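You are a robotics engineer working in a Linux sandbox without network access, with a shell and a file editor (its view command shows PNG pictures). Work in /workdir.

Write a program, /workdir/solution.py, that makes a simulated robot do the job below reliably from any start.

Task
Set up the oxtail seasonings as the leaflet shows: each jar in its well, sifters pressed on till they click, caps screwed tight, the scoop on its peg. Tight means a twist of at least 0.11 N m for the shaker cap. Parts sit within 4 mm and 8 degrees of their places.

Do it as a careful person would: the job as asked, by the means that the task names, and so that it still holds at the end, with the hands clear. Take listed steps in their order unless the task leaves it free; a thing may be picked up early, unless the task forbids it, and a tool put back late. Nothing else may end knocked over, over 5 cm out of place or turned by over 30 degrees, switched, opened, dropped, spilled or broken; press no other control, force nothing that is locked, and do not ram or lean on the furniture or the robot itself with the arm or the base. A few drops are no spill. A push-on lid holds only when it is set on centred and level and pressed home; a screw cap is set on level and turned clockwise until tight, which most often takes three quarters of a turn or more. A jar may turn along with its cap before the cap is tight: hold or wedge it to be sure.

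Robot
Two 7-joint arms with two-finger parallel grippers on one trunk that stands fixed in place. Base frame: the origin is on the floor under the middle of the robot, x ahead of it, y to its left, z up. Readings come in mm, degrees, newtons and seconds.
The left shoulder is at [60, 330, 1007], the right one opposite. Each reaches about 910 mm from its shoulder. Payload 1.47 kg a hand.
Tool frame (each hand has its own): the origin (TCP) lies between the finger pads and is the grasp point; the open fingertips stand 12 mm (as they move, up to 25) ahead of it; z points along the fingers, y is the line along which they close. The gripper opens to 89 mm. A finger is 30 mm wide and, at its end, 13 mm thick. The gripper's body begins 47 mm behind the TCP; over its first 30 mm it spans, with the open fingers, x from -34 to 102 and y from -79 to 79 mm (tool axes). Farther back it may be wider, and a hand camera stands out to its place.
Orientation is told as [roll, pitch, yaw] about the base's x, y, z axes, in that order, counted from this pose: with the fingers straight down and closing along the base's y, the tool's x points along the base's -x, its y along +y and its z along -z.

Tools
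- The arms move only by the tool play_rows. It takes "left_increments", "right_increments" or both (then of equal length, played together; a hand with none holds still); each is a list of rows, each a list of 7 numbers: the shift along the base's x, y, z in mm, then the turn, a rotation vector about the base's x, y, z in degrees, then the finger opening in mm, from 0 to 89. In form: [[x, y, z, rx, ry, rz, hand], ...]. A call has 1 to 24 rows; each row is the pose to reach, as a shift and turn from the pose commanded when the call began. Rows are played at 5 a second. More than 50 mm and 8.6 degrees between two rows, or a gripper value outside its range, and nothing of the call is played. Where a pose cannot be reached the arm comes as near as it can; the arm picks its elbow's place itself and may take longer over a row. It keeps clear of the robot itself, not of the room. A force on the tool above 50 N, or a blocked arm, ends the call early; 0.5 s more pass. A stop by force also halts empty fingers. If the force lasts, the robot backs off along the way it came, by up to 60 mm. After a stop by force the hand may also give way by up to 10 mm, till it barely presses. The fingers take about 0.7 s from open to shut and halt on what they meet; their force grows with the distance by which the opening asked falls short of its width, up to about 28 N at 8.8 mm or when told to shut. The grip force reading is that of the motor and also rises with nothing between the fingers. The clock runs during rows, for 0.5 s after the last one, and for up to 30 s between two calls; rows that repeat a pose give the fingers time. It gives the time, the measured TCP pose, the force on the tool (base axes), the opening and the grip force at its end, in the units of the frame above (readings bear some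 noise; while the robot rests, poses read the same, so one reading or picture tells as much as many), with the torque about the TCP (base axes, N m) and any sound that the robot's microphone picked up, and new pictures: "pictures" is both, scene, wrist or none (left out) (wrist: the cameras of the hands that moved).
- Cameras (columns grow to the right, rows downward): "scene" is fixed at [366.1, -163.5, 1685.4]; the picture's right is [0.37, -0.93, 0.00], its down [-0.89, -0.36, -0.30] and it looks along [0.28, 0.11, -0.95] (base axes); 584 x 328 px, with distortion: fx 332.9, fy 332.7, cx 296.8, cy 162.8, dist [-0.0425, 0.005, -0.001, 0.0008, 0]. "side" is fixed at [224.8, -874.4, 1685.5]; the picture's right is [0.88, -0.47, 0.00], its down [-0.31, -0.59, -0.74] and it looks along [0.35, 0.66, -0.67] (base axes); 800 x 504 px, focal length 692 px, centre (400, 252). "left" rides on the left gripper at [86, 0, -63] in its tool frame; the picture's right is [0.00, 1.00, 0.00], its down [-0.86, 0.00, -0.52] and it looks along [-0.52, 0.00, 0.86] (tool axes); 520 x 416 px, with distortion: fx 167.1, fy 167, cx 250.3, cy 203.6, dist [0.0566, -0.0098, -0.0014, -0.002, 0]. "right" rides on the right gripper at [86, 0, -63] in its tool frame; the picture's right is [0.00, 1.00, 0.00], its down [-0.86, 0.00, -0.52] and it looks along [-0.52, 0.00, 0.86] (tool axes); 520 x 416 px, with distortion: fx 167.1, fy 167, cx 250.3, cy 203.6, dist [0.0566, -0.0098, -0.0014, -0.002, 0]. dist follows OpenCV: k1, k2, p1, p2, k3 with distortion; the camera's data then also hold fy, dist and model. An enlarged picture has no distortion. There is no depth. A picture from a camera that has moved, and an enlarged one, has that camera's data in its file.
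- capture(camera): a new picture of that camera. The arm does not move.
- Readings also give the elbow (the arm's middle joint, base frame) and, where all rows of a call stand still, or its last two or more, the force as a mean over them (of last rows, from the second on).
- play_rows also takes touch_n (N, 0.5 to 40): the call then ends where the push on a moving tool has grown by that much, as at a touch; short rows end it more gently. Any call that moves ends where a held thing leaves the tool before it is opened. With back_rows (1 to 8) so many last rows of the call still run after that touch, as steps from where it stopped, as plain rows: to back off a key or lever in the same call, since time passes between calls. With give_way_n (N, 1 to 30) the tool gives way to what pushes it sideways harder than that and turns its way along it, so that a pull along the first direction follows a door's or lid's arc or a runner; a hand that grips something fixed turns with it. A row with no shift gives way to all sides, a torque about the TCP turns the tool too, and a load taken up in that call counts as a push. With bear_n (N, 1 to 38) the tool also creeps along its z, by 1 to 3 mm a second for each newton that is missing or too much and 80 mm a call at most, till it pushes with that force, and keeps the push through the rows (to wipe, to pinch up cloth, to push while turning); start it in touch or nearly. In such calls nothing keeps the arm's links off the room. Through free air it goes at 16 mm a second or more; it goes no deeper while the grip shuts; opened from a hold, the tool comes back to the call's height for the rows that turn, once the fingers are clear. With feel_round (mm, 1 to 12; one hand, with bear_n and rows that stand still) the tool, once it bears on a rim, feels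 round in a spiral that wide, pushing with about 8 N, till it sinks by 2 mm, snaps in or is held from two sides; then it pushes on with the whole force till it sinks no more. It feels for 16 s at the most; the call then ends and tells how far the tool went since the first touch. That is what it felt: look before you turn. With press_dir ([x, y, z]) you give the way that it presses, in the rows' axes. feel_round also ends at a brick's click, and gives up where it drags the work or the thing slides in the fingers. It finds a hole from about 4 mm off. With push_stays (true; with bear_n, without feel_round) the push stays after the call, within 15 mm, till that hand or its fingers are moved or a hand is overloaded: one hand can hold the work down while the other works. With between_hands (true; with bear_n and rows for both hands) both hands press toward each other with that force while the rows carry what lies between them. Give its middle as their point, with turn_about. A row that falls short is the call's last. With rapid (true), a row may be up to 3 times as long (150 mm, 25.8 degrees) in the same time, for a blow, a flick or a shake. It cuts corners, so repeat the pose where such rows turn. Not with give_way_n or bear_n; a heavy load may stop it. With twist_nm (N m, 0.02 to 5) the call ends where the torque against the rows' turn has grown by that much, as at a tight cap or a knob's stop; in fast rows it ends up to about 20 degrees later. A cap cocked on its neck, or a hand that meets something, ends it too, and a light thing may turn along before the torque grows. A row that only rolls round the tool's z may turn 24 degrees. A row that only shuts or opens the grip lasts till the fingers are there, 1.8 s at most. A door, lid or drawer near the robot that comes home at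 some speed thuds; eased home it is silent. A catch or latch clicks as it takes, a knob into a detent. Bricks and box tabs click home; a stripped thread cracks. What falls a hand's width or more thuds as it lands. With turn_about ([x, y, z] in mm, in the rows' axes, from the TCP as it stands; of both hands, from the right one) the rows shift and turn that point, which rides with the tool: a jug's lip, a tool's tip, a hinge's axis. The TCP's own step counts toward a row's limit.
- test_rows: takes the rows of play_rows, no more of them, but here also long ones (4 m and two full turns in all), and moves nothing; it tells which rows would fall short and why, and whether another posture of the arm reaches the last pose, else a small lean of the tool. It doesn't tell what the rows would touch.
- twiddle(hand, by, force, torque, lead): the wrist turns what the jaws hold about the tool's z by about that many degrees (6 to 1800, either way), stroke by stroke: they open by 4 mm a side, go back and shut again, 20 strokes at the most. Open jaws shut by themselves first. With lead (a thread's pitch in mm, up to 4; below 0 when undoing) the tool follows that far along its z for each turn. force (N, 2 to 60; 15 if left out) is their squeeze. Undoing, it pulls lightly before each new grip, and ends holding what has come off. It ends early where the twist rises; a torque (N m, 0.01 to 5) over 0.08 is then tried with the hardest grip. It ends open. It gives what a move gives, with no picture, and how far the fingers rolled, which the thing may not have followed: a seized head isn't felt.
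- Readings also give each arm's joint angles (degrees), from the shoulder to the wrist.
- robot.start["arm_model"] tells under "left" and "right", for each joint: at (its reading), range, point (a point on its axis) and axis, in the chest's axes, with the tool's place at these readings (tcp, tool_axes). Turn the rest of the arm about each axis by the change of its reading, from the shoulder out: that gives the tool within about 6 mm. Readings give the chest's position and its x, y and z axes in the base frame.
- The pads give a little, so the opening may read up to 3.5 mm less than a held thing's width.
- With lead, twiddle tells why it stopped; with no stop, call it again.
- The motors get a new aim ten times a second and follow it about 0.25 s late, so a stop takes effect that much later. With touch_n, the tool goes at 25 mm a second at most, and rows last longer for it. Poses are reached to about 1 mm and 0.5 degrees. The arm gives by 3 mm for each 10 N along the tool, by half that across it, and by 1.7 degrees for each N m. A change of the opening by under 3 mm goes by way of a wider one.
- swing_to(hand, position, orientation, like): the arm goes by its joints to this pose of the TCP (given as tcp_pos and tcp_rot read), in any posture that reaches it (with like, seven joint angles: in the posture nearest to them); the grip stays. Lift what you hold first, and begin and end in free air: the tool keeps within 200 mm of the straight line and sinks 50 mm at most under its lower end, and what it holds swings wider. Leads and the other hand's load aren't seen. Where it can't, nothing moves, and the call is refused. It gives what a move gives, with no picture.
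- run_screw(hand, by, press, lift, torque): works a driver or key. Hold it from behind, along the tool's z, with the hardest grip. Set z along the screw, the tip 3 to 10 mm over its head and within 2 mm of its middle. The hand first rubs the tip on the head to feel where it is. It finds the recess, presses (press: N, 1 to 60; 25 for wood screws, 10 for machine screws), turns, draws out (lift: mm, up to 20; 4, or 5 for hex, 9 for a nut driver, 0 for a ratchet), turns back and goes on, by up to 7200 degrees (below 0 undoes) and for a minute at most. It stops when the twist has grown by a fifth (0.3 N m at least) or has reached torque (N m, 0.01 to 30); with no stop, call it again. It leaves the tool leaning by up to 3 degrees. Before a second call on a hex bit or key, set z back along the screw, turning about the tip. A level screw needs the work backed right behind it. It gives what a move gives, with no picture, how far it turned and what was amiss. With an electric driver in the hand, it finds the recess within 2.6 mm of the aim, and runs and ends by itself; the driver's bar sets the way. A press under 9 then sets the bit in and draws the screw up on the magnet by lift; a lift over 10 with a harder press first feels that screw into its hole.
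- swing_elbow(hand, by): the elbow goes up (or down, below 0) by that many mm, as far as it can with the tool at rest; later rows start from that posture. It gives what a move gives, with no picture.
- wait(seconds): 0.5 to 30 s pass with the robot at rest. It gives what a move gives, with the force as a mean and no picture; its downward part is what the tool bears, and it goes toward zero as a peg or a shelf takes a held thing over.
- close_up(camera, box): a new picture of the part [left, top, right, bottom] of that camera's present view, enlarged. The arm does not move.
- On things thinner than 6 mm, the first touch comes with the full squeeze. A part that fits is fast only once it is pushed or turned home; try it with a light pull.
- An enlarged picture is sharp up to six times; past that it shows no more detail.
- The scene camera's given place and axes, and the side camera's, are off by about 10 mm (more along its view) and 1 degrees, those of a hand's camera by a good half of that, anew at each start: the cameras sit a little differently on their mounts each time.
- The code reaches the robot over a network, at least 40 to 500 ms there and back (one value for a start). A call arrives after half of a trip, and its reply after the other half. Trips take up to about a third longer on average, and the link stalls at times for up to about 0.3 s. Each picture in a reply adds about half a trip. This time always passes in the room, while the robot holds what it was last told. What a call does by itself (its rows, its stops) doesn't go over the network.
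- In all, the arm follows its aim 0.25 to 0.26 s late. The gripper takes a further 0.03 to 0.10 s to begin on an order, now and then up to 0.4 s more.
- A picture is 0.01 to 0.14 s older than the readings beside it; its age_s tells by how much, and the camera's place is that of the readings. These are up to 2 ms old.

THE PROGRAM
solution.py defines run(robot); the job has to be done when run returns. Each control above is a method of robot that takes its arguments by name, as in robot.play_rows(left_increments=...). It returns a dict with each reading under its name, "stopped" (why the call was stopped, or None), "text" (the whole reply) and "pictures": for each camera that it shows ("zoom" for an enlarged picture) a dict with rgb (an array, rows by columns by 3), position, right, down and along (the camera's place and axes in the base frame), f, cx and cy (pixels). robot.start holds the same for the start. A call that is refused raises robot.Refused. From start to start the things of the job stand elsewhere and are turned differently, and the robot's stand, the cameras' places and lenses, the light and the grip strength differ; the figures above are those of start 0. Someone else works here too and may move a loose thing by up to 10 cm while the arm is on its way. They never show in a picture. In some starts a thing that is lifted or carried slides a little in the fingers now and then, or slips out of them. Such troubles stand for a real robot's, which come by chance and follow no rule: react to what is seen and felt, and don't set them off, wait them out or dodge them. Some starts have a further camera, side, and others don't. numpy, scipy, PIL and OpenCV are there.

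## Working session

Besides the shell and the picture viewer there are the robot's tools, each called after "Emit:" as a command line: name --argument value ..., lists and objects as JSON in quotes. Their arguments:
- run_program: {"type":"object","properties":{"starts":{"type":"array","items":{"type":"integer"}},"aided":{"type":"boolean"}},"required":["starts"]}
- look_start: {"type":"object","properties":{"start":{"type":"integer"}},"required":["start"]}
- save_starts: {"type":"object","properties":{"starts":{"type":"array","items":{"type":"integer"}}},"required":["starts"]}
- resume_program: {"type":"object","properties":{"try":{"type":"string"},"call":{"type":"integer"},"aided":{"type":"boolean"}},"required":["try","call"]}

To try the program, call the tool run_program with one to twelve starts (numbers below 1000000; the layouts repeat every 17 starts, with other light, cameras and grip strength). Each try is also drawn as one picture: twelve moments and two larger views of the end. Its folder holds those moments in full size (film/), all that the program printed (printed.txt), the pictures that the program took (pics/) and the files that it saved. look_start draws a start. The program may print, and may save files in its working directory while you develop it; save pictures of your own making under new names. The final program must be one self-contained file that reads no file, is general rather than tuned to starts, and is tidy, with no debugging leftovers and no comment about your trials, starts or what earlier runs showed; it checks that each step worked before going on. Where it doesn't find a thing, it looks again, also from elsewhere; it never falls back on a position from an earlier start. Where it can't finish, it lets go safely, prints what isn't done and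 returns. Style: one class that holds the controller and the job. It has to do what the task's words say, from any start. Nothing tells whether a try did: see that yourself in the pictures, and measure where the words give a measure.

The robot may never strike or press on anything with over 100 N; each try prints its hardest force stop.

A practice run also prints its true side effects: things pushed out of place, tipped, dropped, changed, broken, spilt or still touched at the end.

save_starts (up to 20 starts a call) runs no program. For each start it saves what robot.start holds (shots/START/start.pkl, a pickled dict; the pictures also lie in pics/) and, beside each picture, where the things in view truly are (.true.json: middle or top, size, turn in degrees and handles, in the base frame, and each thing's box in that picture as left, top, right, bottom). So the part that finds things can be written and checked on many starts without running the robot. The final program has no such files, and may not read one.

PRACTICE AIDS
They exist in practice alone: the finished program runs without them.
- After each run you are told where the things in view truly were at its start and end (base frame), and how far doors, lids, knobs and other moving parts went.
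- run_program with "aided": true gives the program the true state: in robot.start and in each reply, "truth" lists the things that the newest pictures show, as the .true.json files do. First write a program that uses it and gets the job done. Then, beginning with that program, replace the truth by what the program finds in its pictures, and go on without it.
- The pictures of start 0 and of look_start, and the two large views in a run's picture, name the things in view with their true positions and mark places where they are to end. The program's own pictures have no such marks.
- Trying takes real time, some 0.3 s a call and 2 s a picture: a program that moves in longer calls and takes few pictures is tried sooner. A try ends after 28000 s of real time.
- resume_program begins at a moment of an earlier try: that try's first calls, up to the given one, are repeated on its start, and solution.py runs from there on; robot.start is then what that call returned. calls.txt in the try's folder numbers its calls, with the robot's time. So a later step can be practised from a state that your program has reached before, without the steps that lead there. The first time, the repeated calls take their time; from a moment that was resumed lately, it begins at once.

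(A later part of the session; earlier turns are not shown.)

```bash
cd /workdir; ls; wc -l src/*.py dev/*; cat src/a_geom.py src/b_models.py
```

```text
__pycache__
dev
pics
runs
shots
solution.py
src
start0
tmp
   58 src/a_geom.py
   92 src/b_models.py
  217 src/c_edges.py
  136 src/d_detect.py
   80 src/e_plan.py
  125 src/f_room.py
  628 src/z_job.py
   78 dev/aid.py
   35 dev/ba0.py
   53 dev/base.py
    2 dev/build.sh
   17 dev/cam.py
   28 dev/dimfit.py
   31 dev/e1.py
   22 dev/e2.py
   12 dev/e3.py
   24 dev/ev_plan.py
   30 dev/ev_spot.py
   10 dev/exp1.py
   44 dev/fit2.py
   37 dev/fit_rack.py
   23 dev/lib.py
    4 dev/log.sh
   18 dev/m1.py
   13 dev/mont.py
   10 dev/mont2.py
   11 dev/mont3.py
    9 dev/mont4.py
   12 dev/rect.py
    4 dev/show.py
 1863 total
import functools
import itertools

import cv2
import numpy as np
from scipy.optimize import least_squares
from scipy.spatial.transform import Rotation

X, Y, Z = np.eye(3)


# ---------------------------------------------------------------- poses (4 x 4, mm, degrees)

def frame(position=(0, 0, 0), rotvec=(0, 0, 0)):
    pose = np.eye(4)
    pose[:3, :3] = Rotation.from_rotvec(rotvec, degrees=True).as_matrix()
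    pose[:3, 3] = position
    return pose


def shift(x=0.0, y=0.0, z=0.0):
    return frame((x, y, z))


def upright(position, yaw=0.0):
    return frame(position, (0, 0, yaw))


def inverse(pose):
    back = np.eye(4)
    back[:3, :3] = pose[:3, :3].T
    back[:3, 3] = -pose[:3, :3].T @ pose[:3, 3]
    return back


def carry(pose, points):
    return np.asarray(points, float) @ pose[:3, :3].T + pose[:3, 3]


def turn_between(start, end):
    """Rotation vector, in the base frame, that turns the first pose into the second."""
    return Rotation.from_matrix(end[:3, :3] @ start[:3, :3].T).as_rotvec(degrees=True)


def wrap(angle, period=360.0):
    return (angle + period / 2) % period - period / 2


def heading(vector):
    return float(np.degrees(np.arctan2(vector[1], vector[0])))


def tilt_of(pose):
    return float(np.degrees(np.arccos(np.clip(pose[2, 2], -1, 1))))


def unit(vectors):
    return vectors / np.maximum(np.linalg.norm(vectors, axis=-1, keepdims=True), 1e-9)


# ---------------------------------------------------------------- wire models
# An edge point is four vectors: its place, its direction and the normals of the two faces that meet there.

def line(start, end, face=Z, other=None, step=4.0):
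    start, end = np.asarray(start, float), np.asarray(end, float)
    count = max(2, int(np.linalg.norm(end - start) / step))
    return np.array([[start + (end - start) * (k + 0.5) / count, unit(end - start), face,
                      face if other is None else other] for k in range(count)])


def ring(centre, radius, count, face=Z, wall=0.0, axes=(X, Y)):
    """A circle. It shows where its flat face does (if it has one) or its wall (1 outward, -1 inward)."""
    edges = []
    for angle in np.arange(count) * 2 * np.pi / count:
        out = np.cos(angle) * axes[0] + np.sin(angle) * axes[1]
        edges.append([centre + radius * out, np.cos(angle) * axes[1] - np.sin(angle) * axes[0],
                      wall * out if face is None else face, wall * out])
    return np.array(edges)


def box(low, high):
    return np.array([low, high], float)


def around(edges, turns):
    return np.concatenate([edges @ upright((0, 0, 0), 360.0 * k / turns)[:3, :3].T for k in range(turns)])


# Rack frame: origin on the table under the plate's middle, x from the scoop's ledge toward the wells.
PLATE_TOP, BLOCK_TOP = 7.7, 35.9
WELLS = {'curry': (27.1, 44.0), 'allspice': (27.1, -44.0)}
PEG = (-40.3, -60.2)
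JAR_HEIGHT, SIFTER_HEIGHT, CAP_HEIGHT, HANDLE_HEIGHT = 101.0, 9.0, 23.0, 12.0
# Scoop frame: origin under its middle, x from the bowl toward the hole.
HOLE_X, BOWL_X = 60.0, -50.5


def rack_model():
    front, step, back, half = -61.2, -7.1, 61.0, 82.1
    edges = [line((front, -half, PLATE_TOP), (front, half, PLATE_TOP)),
             line((step, -half, PLATE_TOP), (step, half, PLATE_TOP), -X),
             line((step, -half, BLOCK_TOP), (step, half, BLOCK_TOP)),
             line((back, -half, BLOCK_TOP), (back, half, BLOCK_TOP))]
    edges += [ring((step, y, 23.3), 8.0, 20, -X, axes=(Y, Z)) for y in (66.2, -22.3)]
    for side in (-1, 1):
        edges += [line((front, side * half, PLATE_TOP), (step, side * half, PLATE_TOP)),
                  line((step, side * half, BLOCK_TOP), (back, side * half, BLOCK_TOP)),
                  line((-10.5, side * 104.1, 2.2), (12.3, side * 104.1, 2.2))]
        edges += [line((x, side * 84, 2.2), (x, side * 104.1, 2.2)) for x in (-10.5, 12.3)]
    for x, y in WELLS.values():
        mouth = around(line((24.2, -20, 33.5), (24.2, 20, 33.5), -X), 4)
        mouth[:, 0] += (x, y, 0)
        edges.append(mouth)
    walls = [((step, -half), (0.5, half)), ((54, -half), (back, half)), ((step, -17), (back, 17)),
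             ((step, 71), (back, half)), ((step, -half), (back, -71))]
    return dict(edges=np.concatenate(edges), period=360.0,
                solids=[box(np.r_[low, 0] + 0.4, np.r_[high, BLOCK_TOP] - 0.4) for low, high in walls])


def jar_model():
    face = [line((23.3, -18.1, z), (23.3, 18.1, z), X, step=3) for z in (36.7, 61.9)]
    face += [line((23.3, y, 36.7), (23.3, y, 61.9), X, step=2) for y in (-18.1, 18.1)]
    face += [line((21.0, -16, 6.5), (21.0, 16, 6.5), X), line((20.75, -16, 77.8), (20.75, 16, 77.8), step=3)]
    return dict(edges=np.concatenate([around(np.concatenate(face), 4), ring(92.3 * Z, 14.8, 40)]),
                solids=[box((-14, -14, 79), (14, 14, 91))], period=90.0)


def sifter_model():
    return dict(edges=np.concatenate([ring(SIFTER_HEIGHT * Z, 19.0, 48), ring(0.3 * Z, 19.0, 48, None, 1),
                                      ring(SIFTER_HEIGHT * Z, 2.1, 8)]),
                tubes=[((0, 0), 19.0, 1, 8)], period=None)


def cap_model():
    return dict(edges=np.concatenate([ring(23.2 * Z, 22.05, 48), ring(0 * Z, 22.9, 48, None, 1)]),
                tubes=[((0, 0), 22.9, 2, 20)], period=None)


def scoop_model():
    half, end = 7.6, 69.4
    edges = [ring((HOLE_X, 0, HANDLE_HEIGHT), 4.0, 12), ring((BOWL_X, 0, 18.1), 17.9, 40),
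             line((end, -half, HANDLE_HEIGHT), (end, half, HANDLE_HEIGHT), step=2),
             line((end, -half, 0.2), (end, half, 0.2), X, step=2)]
    for side in (-1, 1):
        edges += [line((-28, side * half, HANDLE_HEIGHT), (end, side * half, HANDLE_HEIGHT)),
                  line((-28, side * half, 0.2), (end, side * half, 0.2), side * Y)]
    return dict(edges=np.concatenate(edges), period=360.0)


MODELS = dict(rack=rack_model(), jar=jar_model(), sifter=sifter_model(), cap=cap_model(), scoop=scoop_model())
```

```bash
cd /workdir; cat src/c_edges.py src/d_detect.py
```

```text
# ---------------------------------------------------------------- fitting wire models to pictures

def project(view, points):
    """Pixels of points given in the frame that view['pose'] (the camera's pose) is told in."""
    local = (points - view['pose'][:3, 3]) @ view['pose'][:3, :3]
    return local[..., :2] / np.maximum(local[..., 2:], 1e-3) * view['f'] + view['centre']


def sample(image, pixels):
    flat = pixels.reshape(-1, pixels.shape[-2], 2).astype(np.float32)
    parts = [cv2.remap(image, chunk, None, cv2.INTER_LINEAR, borderMode=cv2.BORDER_REPLICATE)
             for chunk in np.array_split(flat, len(flat) // 30000 + 1)]
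    return np.concatenate(parts).reshape(pixels.shape[:-1] + image.shape[2:])


def in_picture(view, pixels, margin=3.0):
    size = np.array(view['rgb'].shape[1::-1])
    return np.all((pixels > margin) & (pixels < size - 1 - margin), axis=-1)


def hidden(eye, points, pose, boxes):
    """Which points are behind one of the boxes, rows of (low corner, high corner) in the given pose."""
    back = inverse(pose)
    eye, ray = carry(back, eye), carry(back, points) - carry(back, eye)
    ray = np.where(np.abs(ray) < 1e-9, 1e-9, ray)
    mask = np.zeros(points.shape[:-1], bool)
    for low, high in boxes:
        a, b = (low - eye) / ray, (high - eye) / ray
        enter, leave = np.minimum(a, b).max(-1), np.maximum(a, b).min(-1)
        mask |= (enter < leave) & (enter < 1) & (leave > 0)
    return mask


def visible_edges(view, model, pose):
    """Points and directions, in the model's frame, of the edges that the camera can see."""
    eye = carry(inverse(pose), view['pose'][:3, 3])
    edges = model['edges']
    for (x, y), radius, low, high in model.get('tubes', ()):
        away = np.hypot(eye[0] - x, eye[1] - y)
        if away > 1.5 * radius:
            for side in (-1, 1):
                angle = np.arctan2(eye[1] - y, eye[0] - x) + side * np.arccos(radius / away)
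                foot = np.array([x + radius * np.cos(angle), y + radius * np.sin(angle), 0])
                edges = np.concatenate([edges, line(foot + low * Z, foot + high * Z, unit(eye - foot), step=2.5)])
    sight = unit(eye - edges[:, 0])
    facing = np.maximum((sight * edges[:, 2]).sum(1), (sight * edges[:, 3]).sum(1)) > 0.12
    points = carry(pose, edges[:, 0])
    keep = facing & in_picture(view, project(view, points))
    for place, boxes in [(pose, model.get('solids', ()))] + view['screens']:
        keep &= ~hidden(view['pose'][:3, 3], points, place, boxes)
    return edges[keep, 0], edges[keep, 1]


def pixels_per_mm(view, point):
    return view['f'][0] / max((point - view['pose'][:3, 3]) @ view['pose'][:3, 2], 1.0)


def edge_scores(view, model, poses, blur):
    """How well each of some nearby poses lays the model's edges on the picture's, from 0 to 1."""
    middle = poses[len(poses) // 2]
    points, along = visible_edges(view, model, middle)
    if len(points) < 12:
        return np.zeros(len(poses))
    pick = np.linspace(0, len(points) - 1, min(len(points), 160)).astype(int)
    points, along = points[pick], along[pick]
    sigma = max(0.8, blur * pixels_per_mm(view, middle[:3, 3]))
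    key = round(np.log2(sigma) * 3)
    if key not in view['fields']:
        smooth = cv2.GaussianBlur(view['tone'], (0, 0), sigma)
        gx, gy = (cv2.Sobel(smooth, cv2.CV_32F, *order) * (sigma / 8) for order in ((1, 0), (0, 1)))
        view['fields'][key] = np.dstack([(gx * gx).sum(2), (gx * gy).sum(2), (gy * gy).sum(2)])
    placed = np.einsum('kij,nj->kni', poses[:, :3, :3], points) + poses[:, None, :3, 3]
    pixels = project(view, placed)
    tx, ty = unit(project(view, carry(middle, points + along)) - project(view, carry(middle, points))).T
    xx, xy, yy = np.moveaxis(sample(view['fields'][key], pixels), -1, 0)
    across = np.sqrt(np.maximum(xx * ty * ty - 2 * xy * tx * ty + yy * tx * tx, 0))
    lengthwise = np.sqrt(np.maximum(xx + yy - across ** 2, 0))
    strength = np.maximum(across - lengthwise, 0)
    return (strength / (strength + 0.05) * in_picture(view, pixels)).mean(1)


def match_edges(view, model, pose, reach):
    """For each visible edge point, the picture's edge within reach (mm) across it."""
    points, along = visible_edges(view, model, pose)
    if len(points) == 0:
        return points, np.zeros((0, 2)), np.zeros(0), 0
    pixels = project(view, carry(pose, points))
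    tangent = unit(project(view, carry(pose, points + along)) - pixels)
    normal = tangent[:, ::-1] * (-1, 1)
    span = max(2.0, reach * pixels_per_mm(view, carry(pose, points.mean(0))))
    steps = np.arange(-np.ceil(span) - 1.5, np.ceil(span) + 1.6, 0.5)
    grid = (pixels[:, None, None] + steps[:, None, None] * normal[:, None, None]
            + np.arange(-2.0, 2.1)[:, None] * tangent[:, None, None])
    profile = sample(view['smooth'], grid).mean(2)
    slope = np.linalg.norm(profile[:, 2:] - profile[:, :-2], axis=2) / (profile.mean((1, 2))[:, None] + 30)
    offsets = steps[2:-2]
    before, here, after = slope[:, :-2], slope[:, 1:-1], slope[:, 2:]
    peaks = (here >= before) & (here > after) & (here > 0.025)
    merit = peaks * np.sqrt(here) * np.exp(-(offsets / span) ** 2)
    best, rows = merit.argmax(1), np.arange(len(points))
    a, b, c = before[rows, best], here[rows, best], after[rows, best]
    found = merit[rows, best] > 0
    offset = offsets[best] + 0.25 * (c - a) / np.maximum(2 * b - a - c, 1e-9)
    level = (pixels * normal).sum(1) + offset
    return points[found], normal[found], level[found], len(points)


def refine(model, arrange, start, spread, reaches=(3.0, 2.0, 1.2, 0.8, 0.8)):
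    """Fits parameters to edges. arrange(parameters) lists (view, model's pose) pairs; spread is the prior.

    Returns the parameters and, for each view, the share of the visible edge points that were met.
    """
    start, spread = np.asarray(start, float), np.asarray(spread, float)
    values = start

    def misses(trial):
        return [((project(view, carry(pose, points)) * normal).sum(1) - level) / noise
                for (view, pose), (points, normal, level, _), noise in zip(arrange(trial), matches, noises)]

    for reach in reaches:
        matches = [match_edges(view, model, pose, reach) for view, pose in arrange(values)]
        noises = [max(0.5, 0.25 * reach * pixels_per_mm(view, pose[:3, 3])) for view, pose in arrange(values)]
        values = least_squares(
            lambda trial: np.concatenate([np.sign(m) * np.sqrt(np.log1p(m * m)) for m in misses(trial)]
                                         + [(trial - start) / spread]),
            values, x_scale=spread, max_nfev=12).x
    return values, [float((np.abs(m) < 2).sum() / max(match[3], 12)) for m, match in zip(misses(values), matches)]


def tones(rgb):
    """Log brightness, log red over green and log green over blue."""
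    red, green, blue = np.moveaxis(np.log(rgb + 20), -1, 0)
    return np.stack([(red + green + blue) / 3, red - green, green - blue], -1)


def camera_pose(picture):
    pose = frame(picture['position'])
    axes = np.column_stack([picture['right'], picture['down'], picture['along']])
    pose[:3, :3] = Rotation.from_matrix(axes).as_matrix()
    return pose


def lens_matrix(picture):
    return np.array([[picture['f'], 0, picture['cx'] - 0.5],
                     [0, picture.get('fy', picture['f']), picture['cy'] - 0.5], [0, 0, 1]])


def picture_part(picture, centre, radius):
    """The box of a picture that shows a ball, given in the camera's axes."""
    rim = centre + radius * np.array([X, -X, Y, -Y])
    rim[:, :2] = np.clip(rim[:, :2] / np.maximum(rim[:, 2:], 1.0), -1.5, 1.5)
    rim[:, 2] = 1.0
    pixels = cv2.projectPoints(rim, np.zeros(3), np.zeros(3), lens_matrix(picture),
                               np.array(picture.get('dist', np.zeros(5)), float))[0][:, 0]
    size = np.array(picture['rgb'].shape[1::-1])
    low = np.clip(pixels.min(0), 0, size - 40)
    return [int(v) for v in (*low, *np.clip(pixels.max(0), low + 40, size))]


def make_view(picture, pose, screens=()):
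    """A picture without distortion, ready for fitting. Screens are (pose, boxes) that stand in its way."""
    rgb, lens = picture['rgb'].astype(np.float32), lens_matrix(picture)
    if picture.get('dist') is not None:
        maps = cv2.initUndistortRectifyMap(lens, np.array(picture['dist'], float), None, lens, rgb.shape[1::-1],
                                           cv2.CV_32FC1)
        rgb = cv2.remap(rgb, *maps, cv2.INTER_LINEAR, borderMode=cv2.BORDER_REPLICATE)
    smooth = cv2.GaussianBlur(rgb, (0, 0), 0.7)
    return dict(rgb=rgb, smooth=smooth, tone=tones(smooth) * np.float32([1, 2, 1.4]), fields={},
                screens=list(screens), pose=pose, f=lens.diagonal()[:2], centre=lens[:2, 2])


def search(view, model, seeds, offsets, blur, keep=3):
    """The best few of the seed poses, each shifted by whichever of the offsets suits it, and unlike one another."""
    found = []
    for seed in seeds:
        poses = np.repeat(seed[None], len(offsets), 0)
        poses[:, :3, 3] += offsets
        scores = edge_scores(view, model, poses, blur)
        for _ in range(keep):
            best = scores.argmax()
            found.append((scores[best], poses[best]))
            scores = np.where(np.linalg.norm(offsets - offsets[best], axis=1) < 3 * blur, 0, scores)
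    kept = []
    for _, pose in sorted(found, key=lambda item: -item[0]):
        if len(kept) < keep and all(np.linalg.norm(pose[:3, 3] - other[:3, 3]) > 3 * blur
                                    or np.linalg.norm(turn_between(pose, other)) > 12 for other in kept):
            kept.append(pose)
    return kept


def grid(step, *halves):
    """Offsets along x, y and z, centred on zero."""
    return np.array(list(itertools.product(*[np.arange(-(half // step), half // step + 0.5) * step
                                             for half in halves])))


def polish(view, model, poses, spread, reaches=(3.0, 2.0, 1.2, 0.8, 0.8)):
    """Refines each pose within spread (shifts and turns in its own axes); gives the best and its share of edges."""
    results = []
    for pose in poses:
        values, (share,) = refine(model, lambda v: [(view, pose @ frame(v[:3], v[3:]))], np.zeros(6), spread, reaches)
        results.append((pose @ frame(values[:3], values[3:]), share))
    return max(results, key=lambda result: result[1])


def fit_standing(view, kind, guess, reach, swing, lift=1e-3):
    """Pose of a thing that stands level within reach (mm) and swing (degrees) of a guess, and its share of edges."""
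    model = MODELS[kind]
    turn_step = {'jar': 7.5, 'scoop': 2.0, 'rack': 1.5}.get(kind)
    swing = min(swing, (model['period'] or 0) / 2)
    yaws = grid(turn_step, swing)[:, 0] if turn_step else [0]
    step = max(1.2, reach / 22)
    seeds = search(view, model, [guess @ upright((0, 0, 0), yaw) for yaw in yaws], grid(step, reach, reach, 0),
                   0.75 * step)
    return polish(view, model, seeds, (4, 4, lift, 1e-3, 1e-3, 6 if turn_step else 1e-3), (2.0, 1.2, 0.8, 0.8))


# ---------------------------------------------------------------- spotting things on the table by their colour

CELL = 3.0
MAP_X, MAP_Y = np.arange(450.0, 1000.0, CELL), np.arange(-600.0, 600.0, CELL)


def disc(low, high):
    return lambda x, y: (np.hypot(x, y) >= low) & (np.hypot(x, y) < high)


def near_scoop(low, high):
    def mask(x, y):
        gap = np.minimum(np.hypot(x - np.clip(x, -35, 62), y) - 7.5, np.hypot(x - BOWL_X, y) - 18)
        return (gap >= low) & (gap < high)
    return mask


def rack_top(x, y):
    return (np.abs(y) < 76) & (x > -54) & (x < -18) | (np.abs(y) < 12) & (x > 0) & (x < 56)


def near_rack(x, y):
    gap = np.maximum(np.abs(x) - 61, np.abs(y) - 82)
    return (gap > 4) & (gap < 26)


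# For each look: its tones less those of the table's wood, their spread, the height at which to look for it,
# its inside, its surroundings and the turns to try.
LOOKS = {
    'rack': ((0.27, -0.07, 0.05), (0.14, 0.035, 0.045), 14, rack_top, near_rack, range(-40, 41, 5)),
    'curry': ((0.07, 0.07, 0.5), (0.22, 0.08, 0.16), 75, disc(0, 15), disc(45, 60), [0]),
    'allspice': ((-0.56, 0.0, -0.1), (0.18, 0.08, 0.06), 70, disc(0, 17), disc(45, 60), [0]),
    'sifter': ((0.49, -0.22, -0.24), (0.18, 0.06, 0.06), 8, disc(0, 16), disc(24, 36), [0]),
    'red': ((-0.08, 0.62, -0.28), (0.25, 0.28, 0.1), 20, disc(0, 19), disc(31, 42), [0]),
    'green': ((-0.14, -0.62, 0.04), (0.25, 0.18, 0.1), 20, disc(0, 19), disc(31, 42), [0]),
    'scoop': ((-0.7, -0.22, -0.26), (0.4, 0.08, 0.07), 11, near_scoop(-20, -2), near_scoop(6, 16), range(0, 360, 8)),
}
WOOD_SPREAD = (0.22, 0.04, 0.055)


def map_points(height):
    return np.stack(np.meshgrid(MAP_X, MAP_Y, [height], indexing='ij'), -1)[:, :, 0]


def table_map(view, height):
    """The picture's tones on a level plane, less those of the wood, and where the camera sees that plane."""
    points = map_points(height)
    pixels = project(view, points)
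    seen = in_picture(view, pixels, 1.0)
    for place, boxes in view['screens']:
        seen &= ~hidden(view['pose'][:3, 3], points, place, boxes)
    tone = tones(sample(view['rgb'], pixels))
    woody = (seen & (tone[..., 1] > 0.1) & (tone[..., 2] > 0.1)
             & (np.abs(points[..., 0] - 690) < 170) & (np.abs(points[..., 1]) < 350))
    wood = np.median(tone[woody], axis=0) if woody.any() else np.zeros(3)
    return np.where(seen[..., None], tone - wood, 0).astype(np.float32), seen


def likeness(tone, middle, spread):
    return np.exp(-0.5 * (((tone - middle) / spread) ** 2).sum(-1)).astype(np.float32)


def mean_within(field, shape, yaw, half=120.0):
    """At each cell, the field's mean over a shape that lies there."""
    x, y = np.meshgrid(*[np.arange(-half, half + 1, CELL)] * 2, indexing='ij')
    cos, sin = np.cos(np.radians(yaw)), np.sin(np.radians(yaw))
    kernel = shape(x * cos + y * sin, y * cos - x * sin).astype(np.float32)
    return cv2.filter2D(field, -1, kernel / kernel.sum())


def spot(view, look, table, barred, count=4):
    """Likely poses of a thing with their scores, the best first. barred(points) tells where it cannot be."""
    middle, spread, height, inside, outside, yaws = LOOKS[look]
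    tone, seen = table_map(view, table + height)
    own, wood = likeness(tone, middle, spread), likeness(tone, 0, WOOD_SPREAD)
    if look != 'rack':
        wood = np.maximum(wood, likeness(tone, *LOOKS['rack'][:2]))
    own, wood = seen * own / (own + wood + 0.05), wood / (own + wood + 0.01)
    scores = np.array([mean_within(own, inside, yaw) * mean_within(wood, outside, yaw) for yaw in yaws])
    points = map_points(table + height)
    best = np.where(barred(points), 0, scores.max(0))
    poses = []
    while len(poses) < count and best.max() > 0.1:
        i, j = np.unravel_index(best.argmax(), best.shape)
        poses.append((upright((MAP_X[i], MAP_Y[j], table), yaws[scores[:, i, j].argmax()]), best[i, j]))
        best[np.linalg.norm(points - points[i, j], axis=-1) < 36] = 0
    return poses


def clutter_gaps(view, table, known):
    """For each cell, the distance to the nearest place that is neither bare wood nor one of the known obstacles."""
    tone, seen = table_map(view, table + 10)
    odd = (np.abs(tone[..., 1]) > 0.12) | (np.abs(tone[..., 2]) > 0.14) | ~seen
    for pose, lumps in known:
        odd &= ~hidden(view['pose'][:3, 3], map_points(table), pose, bounds(lumps, 6.0))
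    odd = cv2.morphologyEx(odd.astype(np.uint8), cv2.MORPH_OPEN, np.ones((5, 5), np.uint8))
    return cv2.distanceTransform(1 - odd, cv2.DIST_L2, 5) * CELL


def at_cells(field, points):
    return field[np.clip(np.searchsorted(MAP_X, points[:, 0]), 0, len(MAP_X) - 1),
                 np.clip(np.searchsorted(MAP_Y, points[:, 1]), 0, len(MAP_Y) - 1)]


# For each look: a circle on its top (centre, radius) and the limits of its two colour tones there.
HUES = {
    'curry': ((0, 0, 92.3), 9, (0.05, 0.48), (0.7, 3)), 'allspice': ((0, 0, 92.3), 9, (0.06, -0.08), (0.6, 0.45)),
    'red': ((0, 0, 23), 15, (0.33, -0.3), (3, 0.4)), 'green': ((0, 0, 23), 15, (-3, -0.2), (-0.1, 0.8)),
    'sifter': ((0, 0, 9), 15, (-0.2, -0.2), (0.2, 0.25)), 'scoop': ((35, 0, 12), 5, (-0.2, -0.2), (0.2, 0.2)),
}


def has_hue(view, look, pose):
    centre, radius, low, high = HUES[look]
    pixels = project(view, carry(pose, ring(np.array(centre), radius, 24)[:, 0]))
    hue = np.median(tones(sample(view['smooth'], pixels)), axis=0)[1:]
    return bool(np.all((hue > low) & (hue < high)))


def find_leaflet(view, table):
    """Pose of the middle of the leaflet's foot, x pointing behind it; None if no such white board shows."""
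    tone, _ = table_map(view, table)
    white = np.clip(tone @ np.float32((0.3, -1, -1)), 0, 0.5) * (tone[..., 1] > -0.6)

    def strip(side, yaw):
        mean, square = (mean_within(power, lambda x, y: (np.abs(y) < 210) & (np.abs(x - 6.5 * side) < 6.4), yaw, 222.0)
                        for power in (white, white ** 2))
        return side * mean - 0.5 * np.sqrt(np.maximum(square - mean ** 2, 0))

    yaws = np.arange(-24, 25, 1.5)
    scores = np.array([strip(1, yaw) + strip(-1, yaw) for yaw in yaws])
    scores[:, MAP_X < 760] = 0
    turn, i, j = np.unravel_index(scores.argmax(), scores.shape)
    return upright((MAP_X[i], MAP_Y[j], table), yaws[turn]) if scores.max() > 0.1 else None
```

```bash
cd /workdir; cat src/e_plan.py src/f_room.py; cat dev/aid.py dev/lib.py dev/log.sh dev/build.sh
```

```text
# ---------------------------------------------------------------- the arm's reach and the hand's shape

SIDES = {'left': 1, 'right': -1}
FINGERS_DOWN = frame(rotvec=(0, 180, 0))
WRIST_BACK, WRIST_OFFSET, STRETCH = 247.0, 76.0, 634.0
TWIST_RANGE = (8.0, 340.0)
OPEN = 89.0
BODY = [box((-22, -48, -55), (22, 48, -47)), box((-27, -52, -100), (27, 52, -55)),
        box((-37, -50, -190), (37, 50, -100)), box((-7, -84, -95), (7, 84, -47)),
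        box((-54, -20, -127), (-27, 20, -78))]
CAMERA_BODY = [box((72, -14, -90), (104, 14, -54)), box((37, -6, -130), (75, 6, -88))]


def tool_pose(position, spin=0.0, pitch=0.0, roll=0.0):
    """A positive pitch points the fingers away from the camera's side; the pads stay upright unless it rolls."""
    pose = frame(position)
    pose[:3, :3] = Rotation.from_euler('ZYX', (spin, -pitch, roll), degrees=True).as_matrix()
    return pose @ FINGERS_DOWN


def tool_angles(pose):
    spin, pitch, roll = Rotation.from_matrix((pose @ FINGERS_DOWN)[:3, :3]).as_euler('ZYX', degrees=True)
    return np.array([spin, -pitch, roll])


def stretch(shoulder, pose):
    """Distance from the shoulder to the wrist that this tool pose needs."""
    x, y, z = carry(inverse(pose), shoulder)
    return np.hypot(np.hypot(x, y) - WRIST_OFFSET, z + WRIST_BACK)


def twist(shoulder, pose):
    """Angle of the last joint, counted from its stop where the hand's camera faces the shoulder."""
    x, y, _ = carry(inverse(pose), shoulder)
    return np.sign(shoulder[1]) * heading((x, y)) % 360


def reachable(shoulder, pose, spare=0.0):
    return stretch(shoulder, pose) < STRETCH - spare and TWIST_RANGE[0] < twist(shoulder, pose) < TWIST_RANGE[1]


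def within_reach(shoulder, pose):
    """The pose, drawn level toward the shoulder as far as the arm needs."""
    for _ in range(4):
        excess = stretch(shoulder, pose) - STRETCH
        if excess > 0:
            pose = frame(unit((shoulder - pose[:3, 3]) * (1, 1, 0)) * excess) @ pose
    return pose


def tip_depth(opening):
    """How far the fingertips stand ahead of the TCP."""
    return np.sqrt(55.0 ** 2 - (opening / 2 - 9) ** 2) - 30


def finger_boxes(opening):
    tip, gap = tip_depth(opening), opening / 2
    one = [box((-15, gap, tip - 38), (15, gap + 7, tip)), box((-10, gap, tip - 52), (10, gap + 13, tip - 8)),
           box((-10, gap, tip - 72), (10, gap + 29, tip - 48))]
    return one + [np.sort(part * (1, -1, 1), axis=0) for part in one]


def skin(boxes, pitch):
    """Points spread over the faces of boxes."""
    points = []
    for low, high in boxes:
        grid = np.array(list(itertools.product(*[np.linspace(a, b, int((b - a) / pitch) + 2)
                                                 for a, b in zip(low, high)])))
        points.append(grid[(np.isclose(grid, low) | np.isclose(grid, high)).any(1)])
    return np.concatenate(points)


BODY_SKIN = skin(BODY + CAMERA_BODY, 13.0)


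@functools.lru_cache(None)
def hand_skin(opening):
    return np.concatenate([skin(finger_boxes(opening), 9.0), BODY_SKIN])


# ---------------------------------------------------------------- what the hand must keep clear of
# A lump is a box (low corner, high corner) swollen sideways by a radius.

def lump(low, high, radius=0.0):
    return np.array(low, float), np.array(high, float), radius


def post(x, y, radius, height):
    return lump((x, y, 0), (x, y, height), radius)


LUMPS = {
    'rack': [lump((-61.2, -82.1, 0), (61, 82.1, PLATE_TOP - 5)), lump((-7.1, -82.1, 0), (61, 82.1, BLOCK_TOP)),
             lump((-10.5, -104, 0), (12.3, 104, 5)), post(*PEG, 3, 25), lump((-53.2, -13, 0), (-27.4, -7, 10))],
    'jar': [lump((-21, -21, 0), (21, 21, 82), 2), post(0, 0, 19, JAR_HEIGHT)],
    'sifter': [post(0, 0, 19, SIFTER_HEIGHT)],
    'cap': [post(0, 0, 23, CAP_HEIGHT)],
    'scoop': [lump((-35, -7.5, 0), (69.4, 7.5, HANDLE_HEIGHT)), post(BOWL_X, 0, 18, 18)],
    'leaflet': [lump((0, -212, 0), (140, 212, 300))],
}


def bounds(lumps, margin=0.0):
    return [box(low - (radius, radius, 0) - margin, high + (radius, radius, 0) + margin) for low, high, radius in lumps]


def lump_distance(points, lumps):
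    nearest = np.full(len(points), np.inf)
    for low, high, radius in lumps:
        x, y, z = np.maximum(low - points, points - high).T
        level = np.hypot(np.maximum(x, 0), np.maximum(y, 0)) + np.minimum(np.maximum(x, y), 0) - radius
        nearest = np.minimum(nearest, np.hypot(np.maximum(level, 0), np.maximum(z, 0))
                             + np.minimum(np.maximum(level, z), 0))
    return nearest


def clearance(points, obstacles, enough=40.0):
    """Least distance from the points to obstacles, given as (pose, lumps); no more than enough."""
    least = enough
    for pose, lumps in obstacles:
        local = carry(inverse(pose), points)
        boxes = np.array(bounds(lumps, least))
        local = local[((local > boxes[:, 0].min(0)) & (local < boxes[:, 1].max(0))).all(1)]
        if len(local):
            least = min(least, lump_distance(local, lumps).min())
    return least


def lump_skin(lumps):
    points = []
    for low, high, radius in lumps:
        rim = ring(0 * Z, radius, 12 if radius > 3 else 1)[:, 0]
        points.append((skin([(low, high)], 10.0)[:, None] + rim).reshape(-1, 3))
    return np.unique(np.concatenate(points), axis=0)


# ---------------------------------------------------------------- ways to take hold

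WIDTHS = {'jar': 46.0, 'sifter': 38.0, 'cap': 46.0, 'scoop': 15.0}
BOWL_WIDTH = 36.0
PITCHES = (0, -5, 5, -10, 10, -15, 15, -20, 20, -25, 25, -30, -35, -40, -45, -50)


def low_grip(width, pitch, floor, rise, along=0.0, spin=0.0):
    """A grip near the fingertips. Their lowest corner is floor above the thing's foot, and the pads
    meet the upright through the given place at most rise above that."""
    sine = np.sin(np.radians(pitch))
    x = np.sign(sine) * max(15 - rise / max(abs(sine), 1e-6), 0)
    height = floor + 15 * abs(sine) - x * sine
    return tool_pose((along, 0, height), spin, pitch) @ shift(-x, 0, -tip_depth(width))


def grips(kind, pitch, makeshift=False):
    """Tool poses in the thing's own frame, each with a cost. Makeshift ones only serve to move it aside."""
    if kind == 'jar':
        return [(0, tool_pose((0, 0, 68), 0, pitch))]
    if kind == 'sifter':
        return [(0, low_grip(WIDTHS[kind], pitch, 1.3, 2.0))]
    if kind == 'cap':
        return [(0, low_grip(WIDTHS[kind], pitch, 4.0, 5.0))]
    found = [(cost + (spin == 0) * 2, low_grip(WIDTHS[kind], pitch, 3.0, 2.5, along, spin))
             for cost, along in ((0, -12.5), (2, 32)) for spin in (180, 0)]
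    if makeshift:
        found += [(3 + abs(skew) / 12, low_grip(BOWL_WIDTH, pitch, 3.0, 4.0, BOWL_X, spin + skew))
                  for spin in (180, 0) for skew in (0, -12, 12, -24, 24)]
    return found


def width_at(kind, grip):
    """How wide a thing is between the pads of this grip."""
    return BOWL_WIDTH if kind == 'scoop' and carry(grip, 24 * Z)[0] < -32 else WIDTHS[kind]


def alike(kind, pose):
    """The poses in which a thing of this kind lies just as in the given one."""
    period = MODELS[kind]['period'] or 15.0
    return [pose @ upright((0, 0, 0), yaw) for yaw in np.arange(0, 360, period)]


def blend(start, end, share):
    pose = frame(rotvec=turn_between(start, end) * share) @ start
    pose[:3, 3] = start[:3, 3] + (end[:3, 3] - start[:3, 3]) * share
    return pose


def steps(start, end, stride, turn=6.0):
    """Poses from just after start up to end, at most stride (mm) and turn (degrees) apart."""
    count = int(max(np.linalg.norm(end[:3, 3] - start[:3, 3]) / stride,
                    np.linalg.norm(turn_between(start, end)) / turn) - 1e-6) + 1
    return [blend(start, end, k / count) for k in range(1, count + 1)]


def arch(shoulder, start, goal, spin, height, back, stride):
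    """A way that rises to a height and draws back, crosses over while it spins by so much, and comes down."""
    angles = tool_angles(start)
    change = np.r_[spin, (tool_angles(goal) - angles)[1:]]
    first, last = (np.r_[pose[:2, 3] - (back, 0), height] for pose in (start, goal))
    count = int(max(np.linalg.norm(last - first) / stride, np.linalg.norm(change) / 6.0)) + 1
    over = [within_reach(shoulder, tool_pose(first + (last - first) * k / count, *(angles + change * k / count)))
            for k in range(count + 1)]
    corners = [start] + over + [goal]
    return [pose for a, b in zip(corners, corners[1:]) if not np.allclose(a, b, atol=1e-3)
            for pose in steps(a, b, 1.2 * stride, 6.5)]


import pickle, time, traceback
LOG = open('log.txt', 'w')
PICS = []
def log(*a):
    print(' '.join(map(str, a)).replace(', ', ','), file=LOG, flush=True)
def r1(v): return (np.round(np.asarray(v, float), 1) + 0.0).tolist()
TRUE = {'square curry jar': 'jar', 'square allspice jar': 'jar', 'sifter': 'sifter', 'shaker cap': 'cap', 'measuring scoop': 'scoop'}
MID = {'jar': 50.3, 'sifter': 4.4, 'cap': 11.4, 'scoop': 9}
def off(truth, name, pose):
    """estimate minus truth"""
    if pose is None or not truth: return ''
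    k = KINDS[name]; c = carry(pose, MID[k] * Z)
    T = [t for t in truth if TRUE.get(t['name']) == k]
    if not T: return 'no truth'
    t = min(T, key=lambda t: np.linalg.norm(c - t['centre']))
    return f"off{r1(c - t['centre'])} yaw{wrap(heading(pose[:3,0]) - t['yaw'], MODELS[k]['period'] or 1e-3):.0f} tilt{tilt_of(pose):.0f}/{t['tilt']}"
class Spy:
    def __init__(self, robot): self.r = robot; self.start = robot.start; self.Refused = robot.Refused; self.truth = robot.start.get('truth'); self.n = 0
    def __getattr__(self, k):
        def call(**a):
            out = getattr(self.r, k)(**a); self.truth = out.get('truth'); self.n += 1; return out
        return call
def save(): pickle.dump(PICS, open('pics.pkl', 'wb'))
_fit, _polish = fit_standing, polish
LAST = {}
def polish(*a, **k):
    out = _polish(*a, **k); LAST['pose'], LAST['share'] = out; return out
def short(v):
    if isinstance(v, np.ndarray) and v.shape == (4, 4): return str(np.round(v[:3, 3]).astype(int).tolist())
    if isinstance(v, (str, int, float, bool, np.bool_, type(None))): return str(v)
    return '.'
def traced(name):
    def method(self, *a, **k):
        log(f'>{name}', *map(short, a), f"@{getattr(self.robot, 'n', 0)}")
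        out = getattr(super(Aid, self), name)(*a, **k)
        if out is False or name in ('calibrate_hand', 'screw_tight'): log(f'<{name}', short(out))
        return out
    return method
class Aid(Job):
    def play(self, hand, poses, trust=1.0, **options):
        ok = super().play(hand, poses, trust, **options)
        n = self.now; t = self.tool(hand); goal = poses[-1]
        err = np.r_[t[:3,3]-goal[:3,3], np.linalg.norm(turn_between(goal,t))]
        flag = not ok or n.get('heard') or options.keys() - {'touch_n'} or np.linalg.norm(err) > 6 or np.linalg.norm(n[hand + '_force']) > 4.5
        log('  !' if flag else '  .', f"{n['time']:.0f}s #{self.robot.n} {hand[0]} n{len(poses)} {options or ''} at{r1(t[:3,3])} a{np.round(tool_angles(t)).astype(int).tolist()} e{r1(err)} F{r1(n.get(hand+'_mean force', n[hand+'_force']))} T{n[hand+'_torque']} w{n[hand+'_width']}",
            (n['stopped'] or '').split('): ')[-1][:40], *[f'{k[-12:]}={v}' for k, v in n.items() if k not in self.robot.start and k not in ('stopped', 'text') and 'allow a turn' not in k and 'mean force' not in k and 'stopped' not in k])
        return ok
    def look(self, camera, centre=None, radius=0.0):
        v = super().look(camera, centre, radius)
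        PICS.append(dict(camera=camera, things=dict(self.things), held=self.held, in_hand=self.in_hand, truth=self.robot.truth, time=self.now['time'], radius=radius,
                         pic=dict(rgb=v['rgb'].astype(np.uint8)), **{k: v[k] for k in v if k in ('pose', 'f', 'centre', 'tool', 'screens')}))
        return v
    def examine(self, camera, name, guess, *a):
        pose = super().examine(camera, name, guess, *a)
        PICS[-1].update(name=name, guess=guess, args=a, fit=LAST['pose'], share=LAST['share'], ok=pose is not None)
        log(f'  p{len(PICS) - 1} examine', camera, name, f"{LAST['share']:.2f}", 'moved', r1((LAST['pose'] - guess)[:3, 3]), off(self.robot.truth, name, LAST['pose']), '' if pose is not None else 'REJECTED')
        return pose
    def measure_held(self, hand):
        before = self.in_hand
        out = super().measure_held(hand); d = self.debug; tool = PICS[-1]['tool']
        PICS[-1].update(name=self.held, fit=tool @ self.in_hand, guess=tool @ before)
        log(f'  p{len(PICS) - 1} held', out, f'{d[0]:.2f}', r1(d[2][:3, 3]), f'free {d[1]:.2f}', r1(d[3][:3, 3]), f'{tilt_of(d[3]):.0f}', 'prior', off(self.robot.truth, self.held, tool @ before), 'now', off(self.robot.truth, self.held, tool @ self.in_hand))
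        return out
    def take(self, name, hand, grip, source):
        log('>take', name, hand, np.round(tool_angles(source @ grip)).tolist(), r1(grip[:3, 3]), f'@{self.robot.n}')
        out = super().take(name, hand, grip, source)
        if not out: log('<take False')
        return out
    def calibrate_hand(self, hand):
        out = super().calibrate_hand(hand); c = self.correction[hand]
        log('calibrated', hand, out, r1(c[:3, 3]), np.round(turn_between(np.eye(4), c), 2).tolist(), [(r1(p[:3, 3]), round(heading(p[:3, 0]), 2)) for p in self.racks.values()][-1:])
        return out
for _n in ('put', 'put_aside', 'survey', 'screw_tight', 'confirm', 'feel_in', 'lower'): setattr(Aid, _n, traced(_n))
def run(robot):
    try: Aid(Spy(robot)).run()
    finally: save()
import glob,pickle,sys,json
for f in sorted(glob.glob('/workdir/src/[a-y]_*.py')): exec(compile(open(f).read(),f,'exec'))
np.set_printoptions(precision=2,suppress=True,linewidth=170)
def draw(view,model,pose,im=None,k=2,col=(0,255,0)):
    if im is None: im=cv2.resize(view['rgb'].astype(np.uint8)[:,:,::-1],None,fx=k,fy=k,interpolation=cv2.INTER_CUBIC)
    p,_=visible_edges(view,model,pose)
    for u in project(view,carry(pose,p)): cv2.circle(im,tuple(np.round(((u+.5)*k-.5)*8).astype(int)),8,col,-1,cv2.LINE_AA,3)
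    return im
def tile(ims,n,name,size=None):
    h=max(i.shape[0] for i in ims); w=max(i.shape[1] for i in ims)
    out=np.zeros((h*((len(ims)+n-1)//n),w*n,3),np.uint8)
    for k,i in enumerate(ims): out[k//n*h:k//n*h+i.shape[0],k%n*w:k%n*w+i.shape[1]]=i
    if size: out=cv2.resize(out,None,fx=size,fy=size,interpolation=cv2.INTER_AREA)
    cv2.imwrite('/workdir/tmp/'+name+'.png',out)
def pics(run,start='*'): return pickle.load(open(sorted(glob.glob(f'/workdir/runs/{run}_start{start}/pics.pkl'))[-1],'rb'))
def review(a):
    v=make_view(dict(rgb=a['pic']['rgb'],f=a['f'][0],fy=a['f'][1],cx=a['centre'][0]+.5,cy=a['centre'][1]+.5),a['pose'],a['screens']); v['tool']=a.get('tool'); return v
class Fake:
    def __init__(s,n): s.start=pickle.load(open(f'/workdir/shots/{n}/start.pkl','rb'))
def load_job():
    import os,time
    g=globals(); exec(compile(open('/workdir/src/z_job.py').read(),'z_job','exec'),g)
    exec(compile(open('/workdir/dev/aid.py').read().replace("open('log.txt', 'w')","sys.stdout"),'aid','exec'),g)
#!/bin/bash
# log.sh RUN START [all]: the log without the routine moves
f=$(ls -d /workdir/runs/$1_start$2 | tail -1)
if [ -z "$3" ]; then grep -v '^  \.' $f/log.txt; else cat $f/log.txt; fi | cut -c1-230
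#!/bin/bash
cd /workdir; cat src/*.py > solution.py; for f in "$@"; do cat $f >> solution.py; done; python3 -m py_compile solution.py
```

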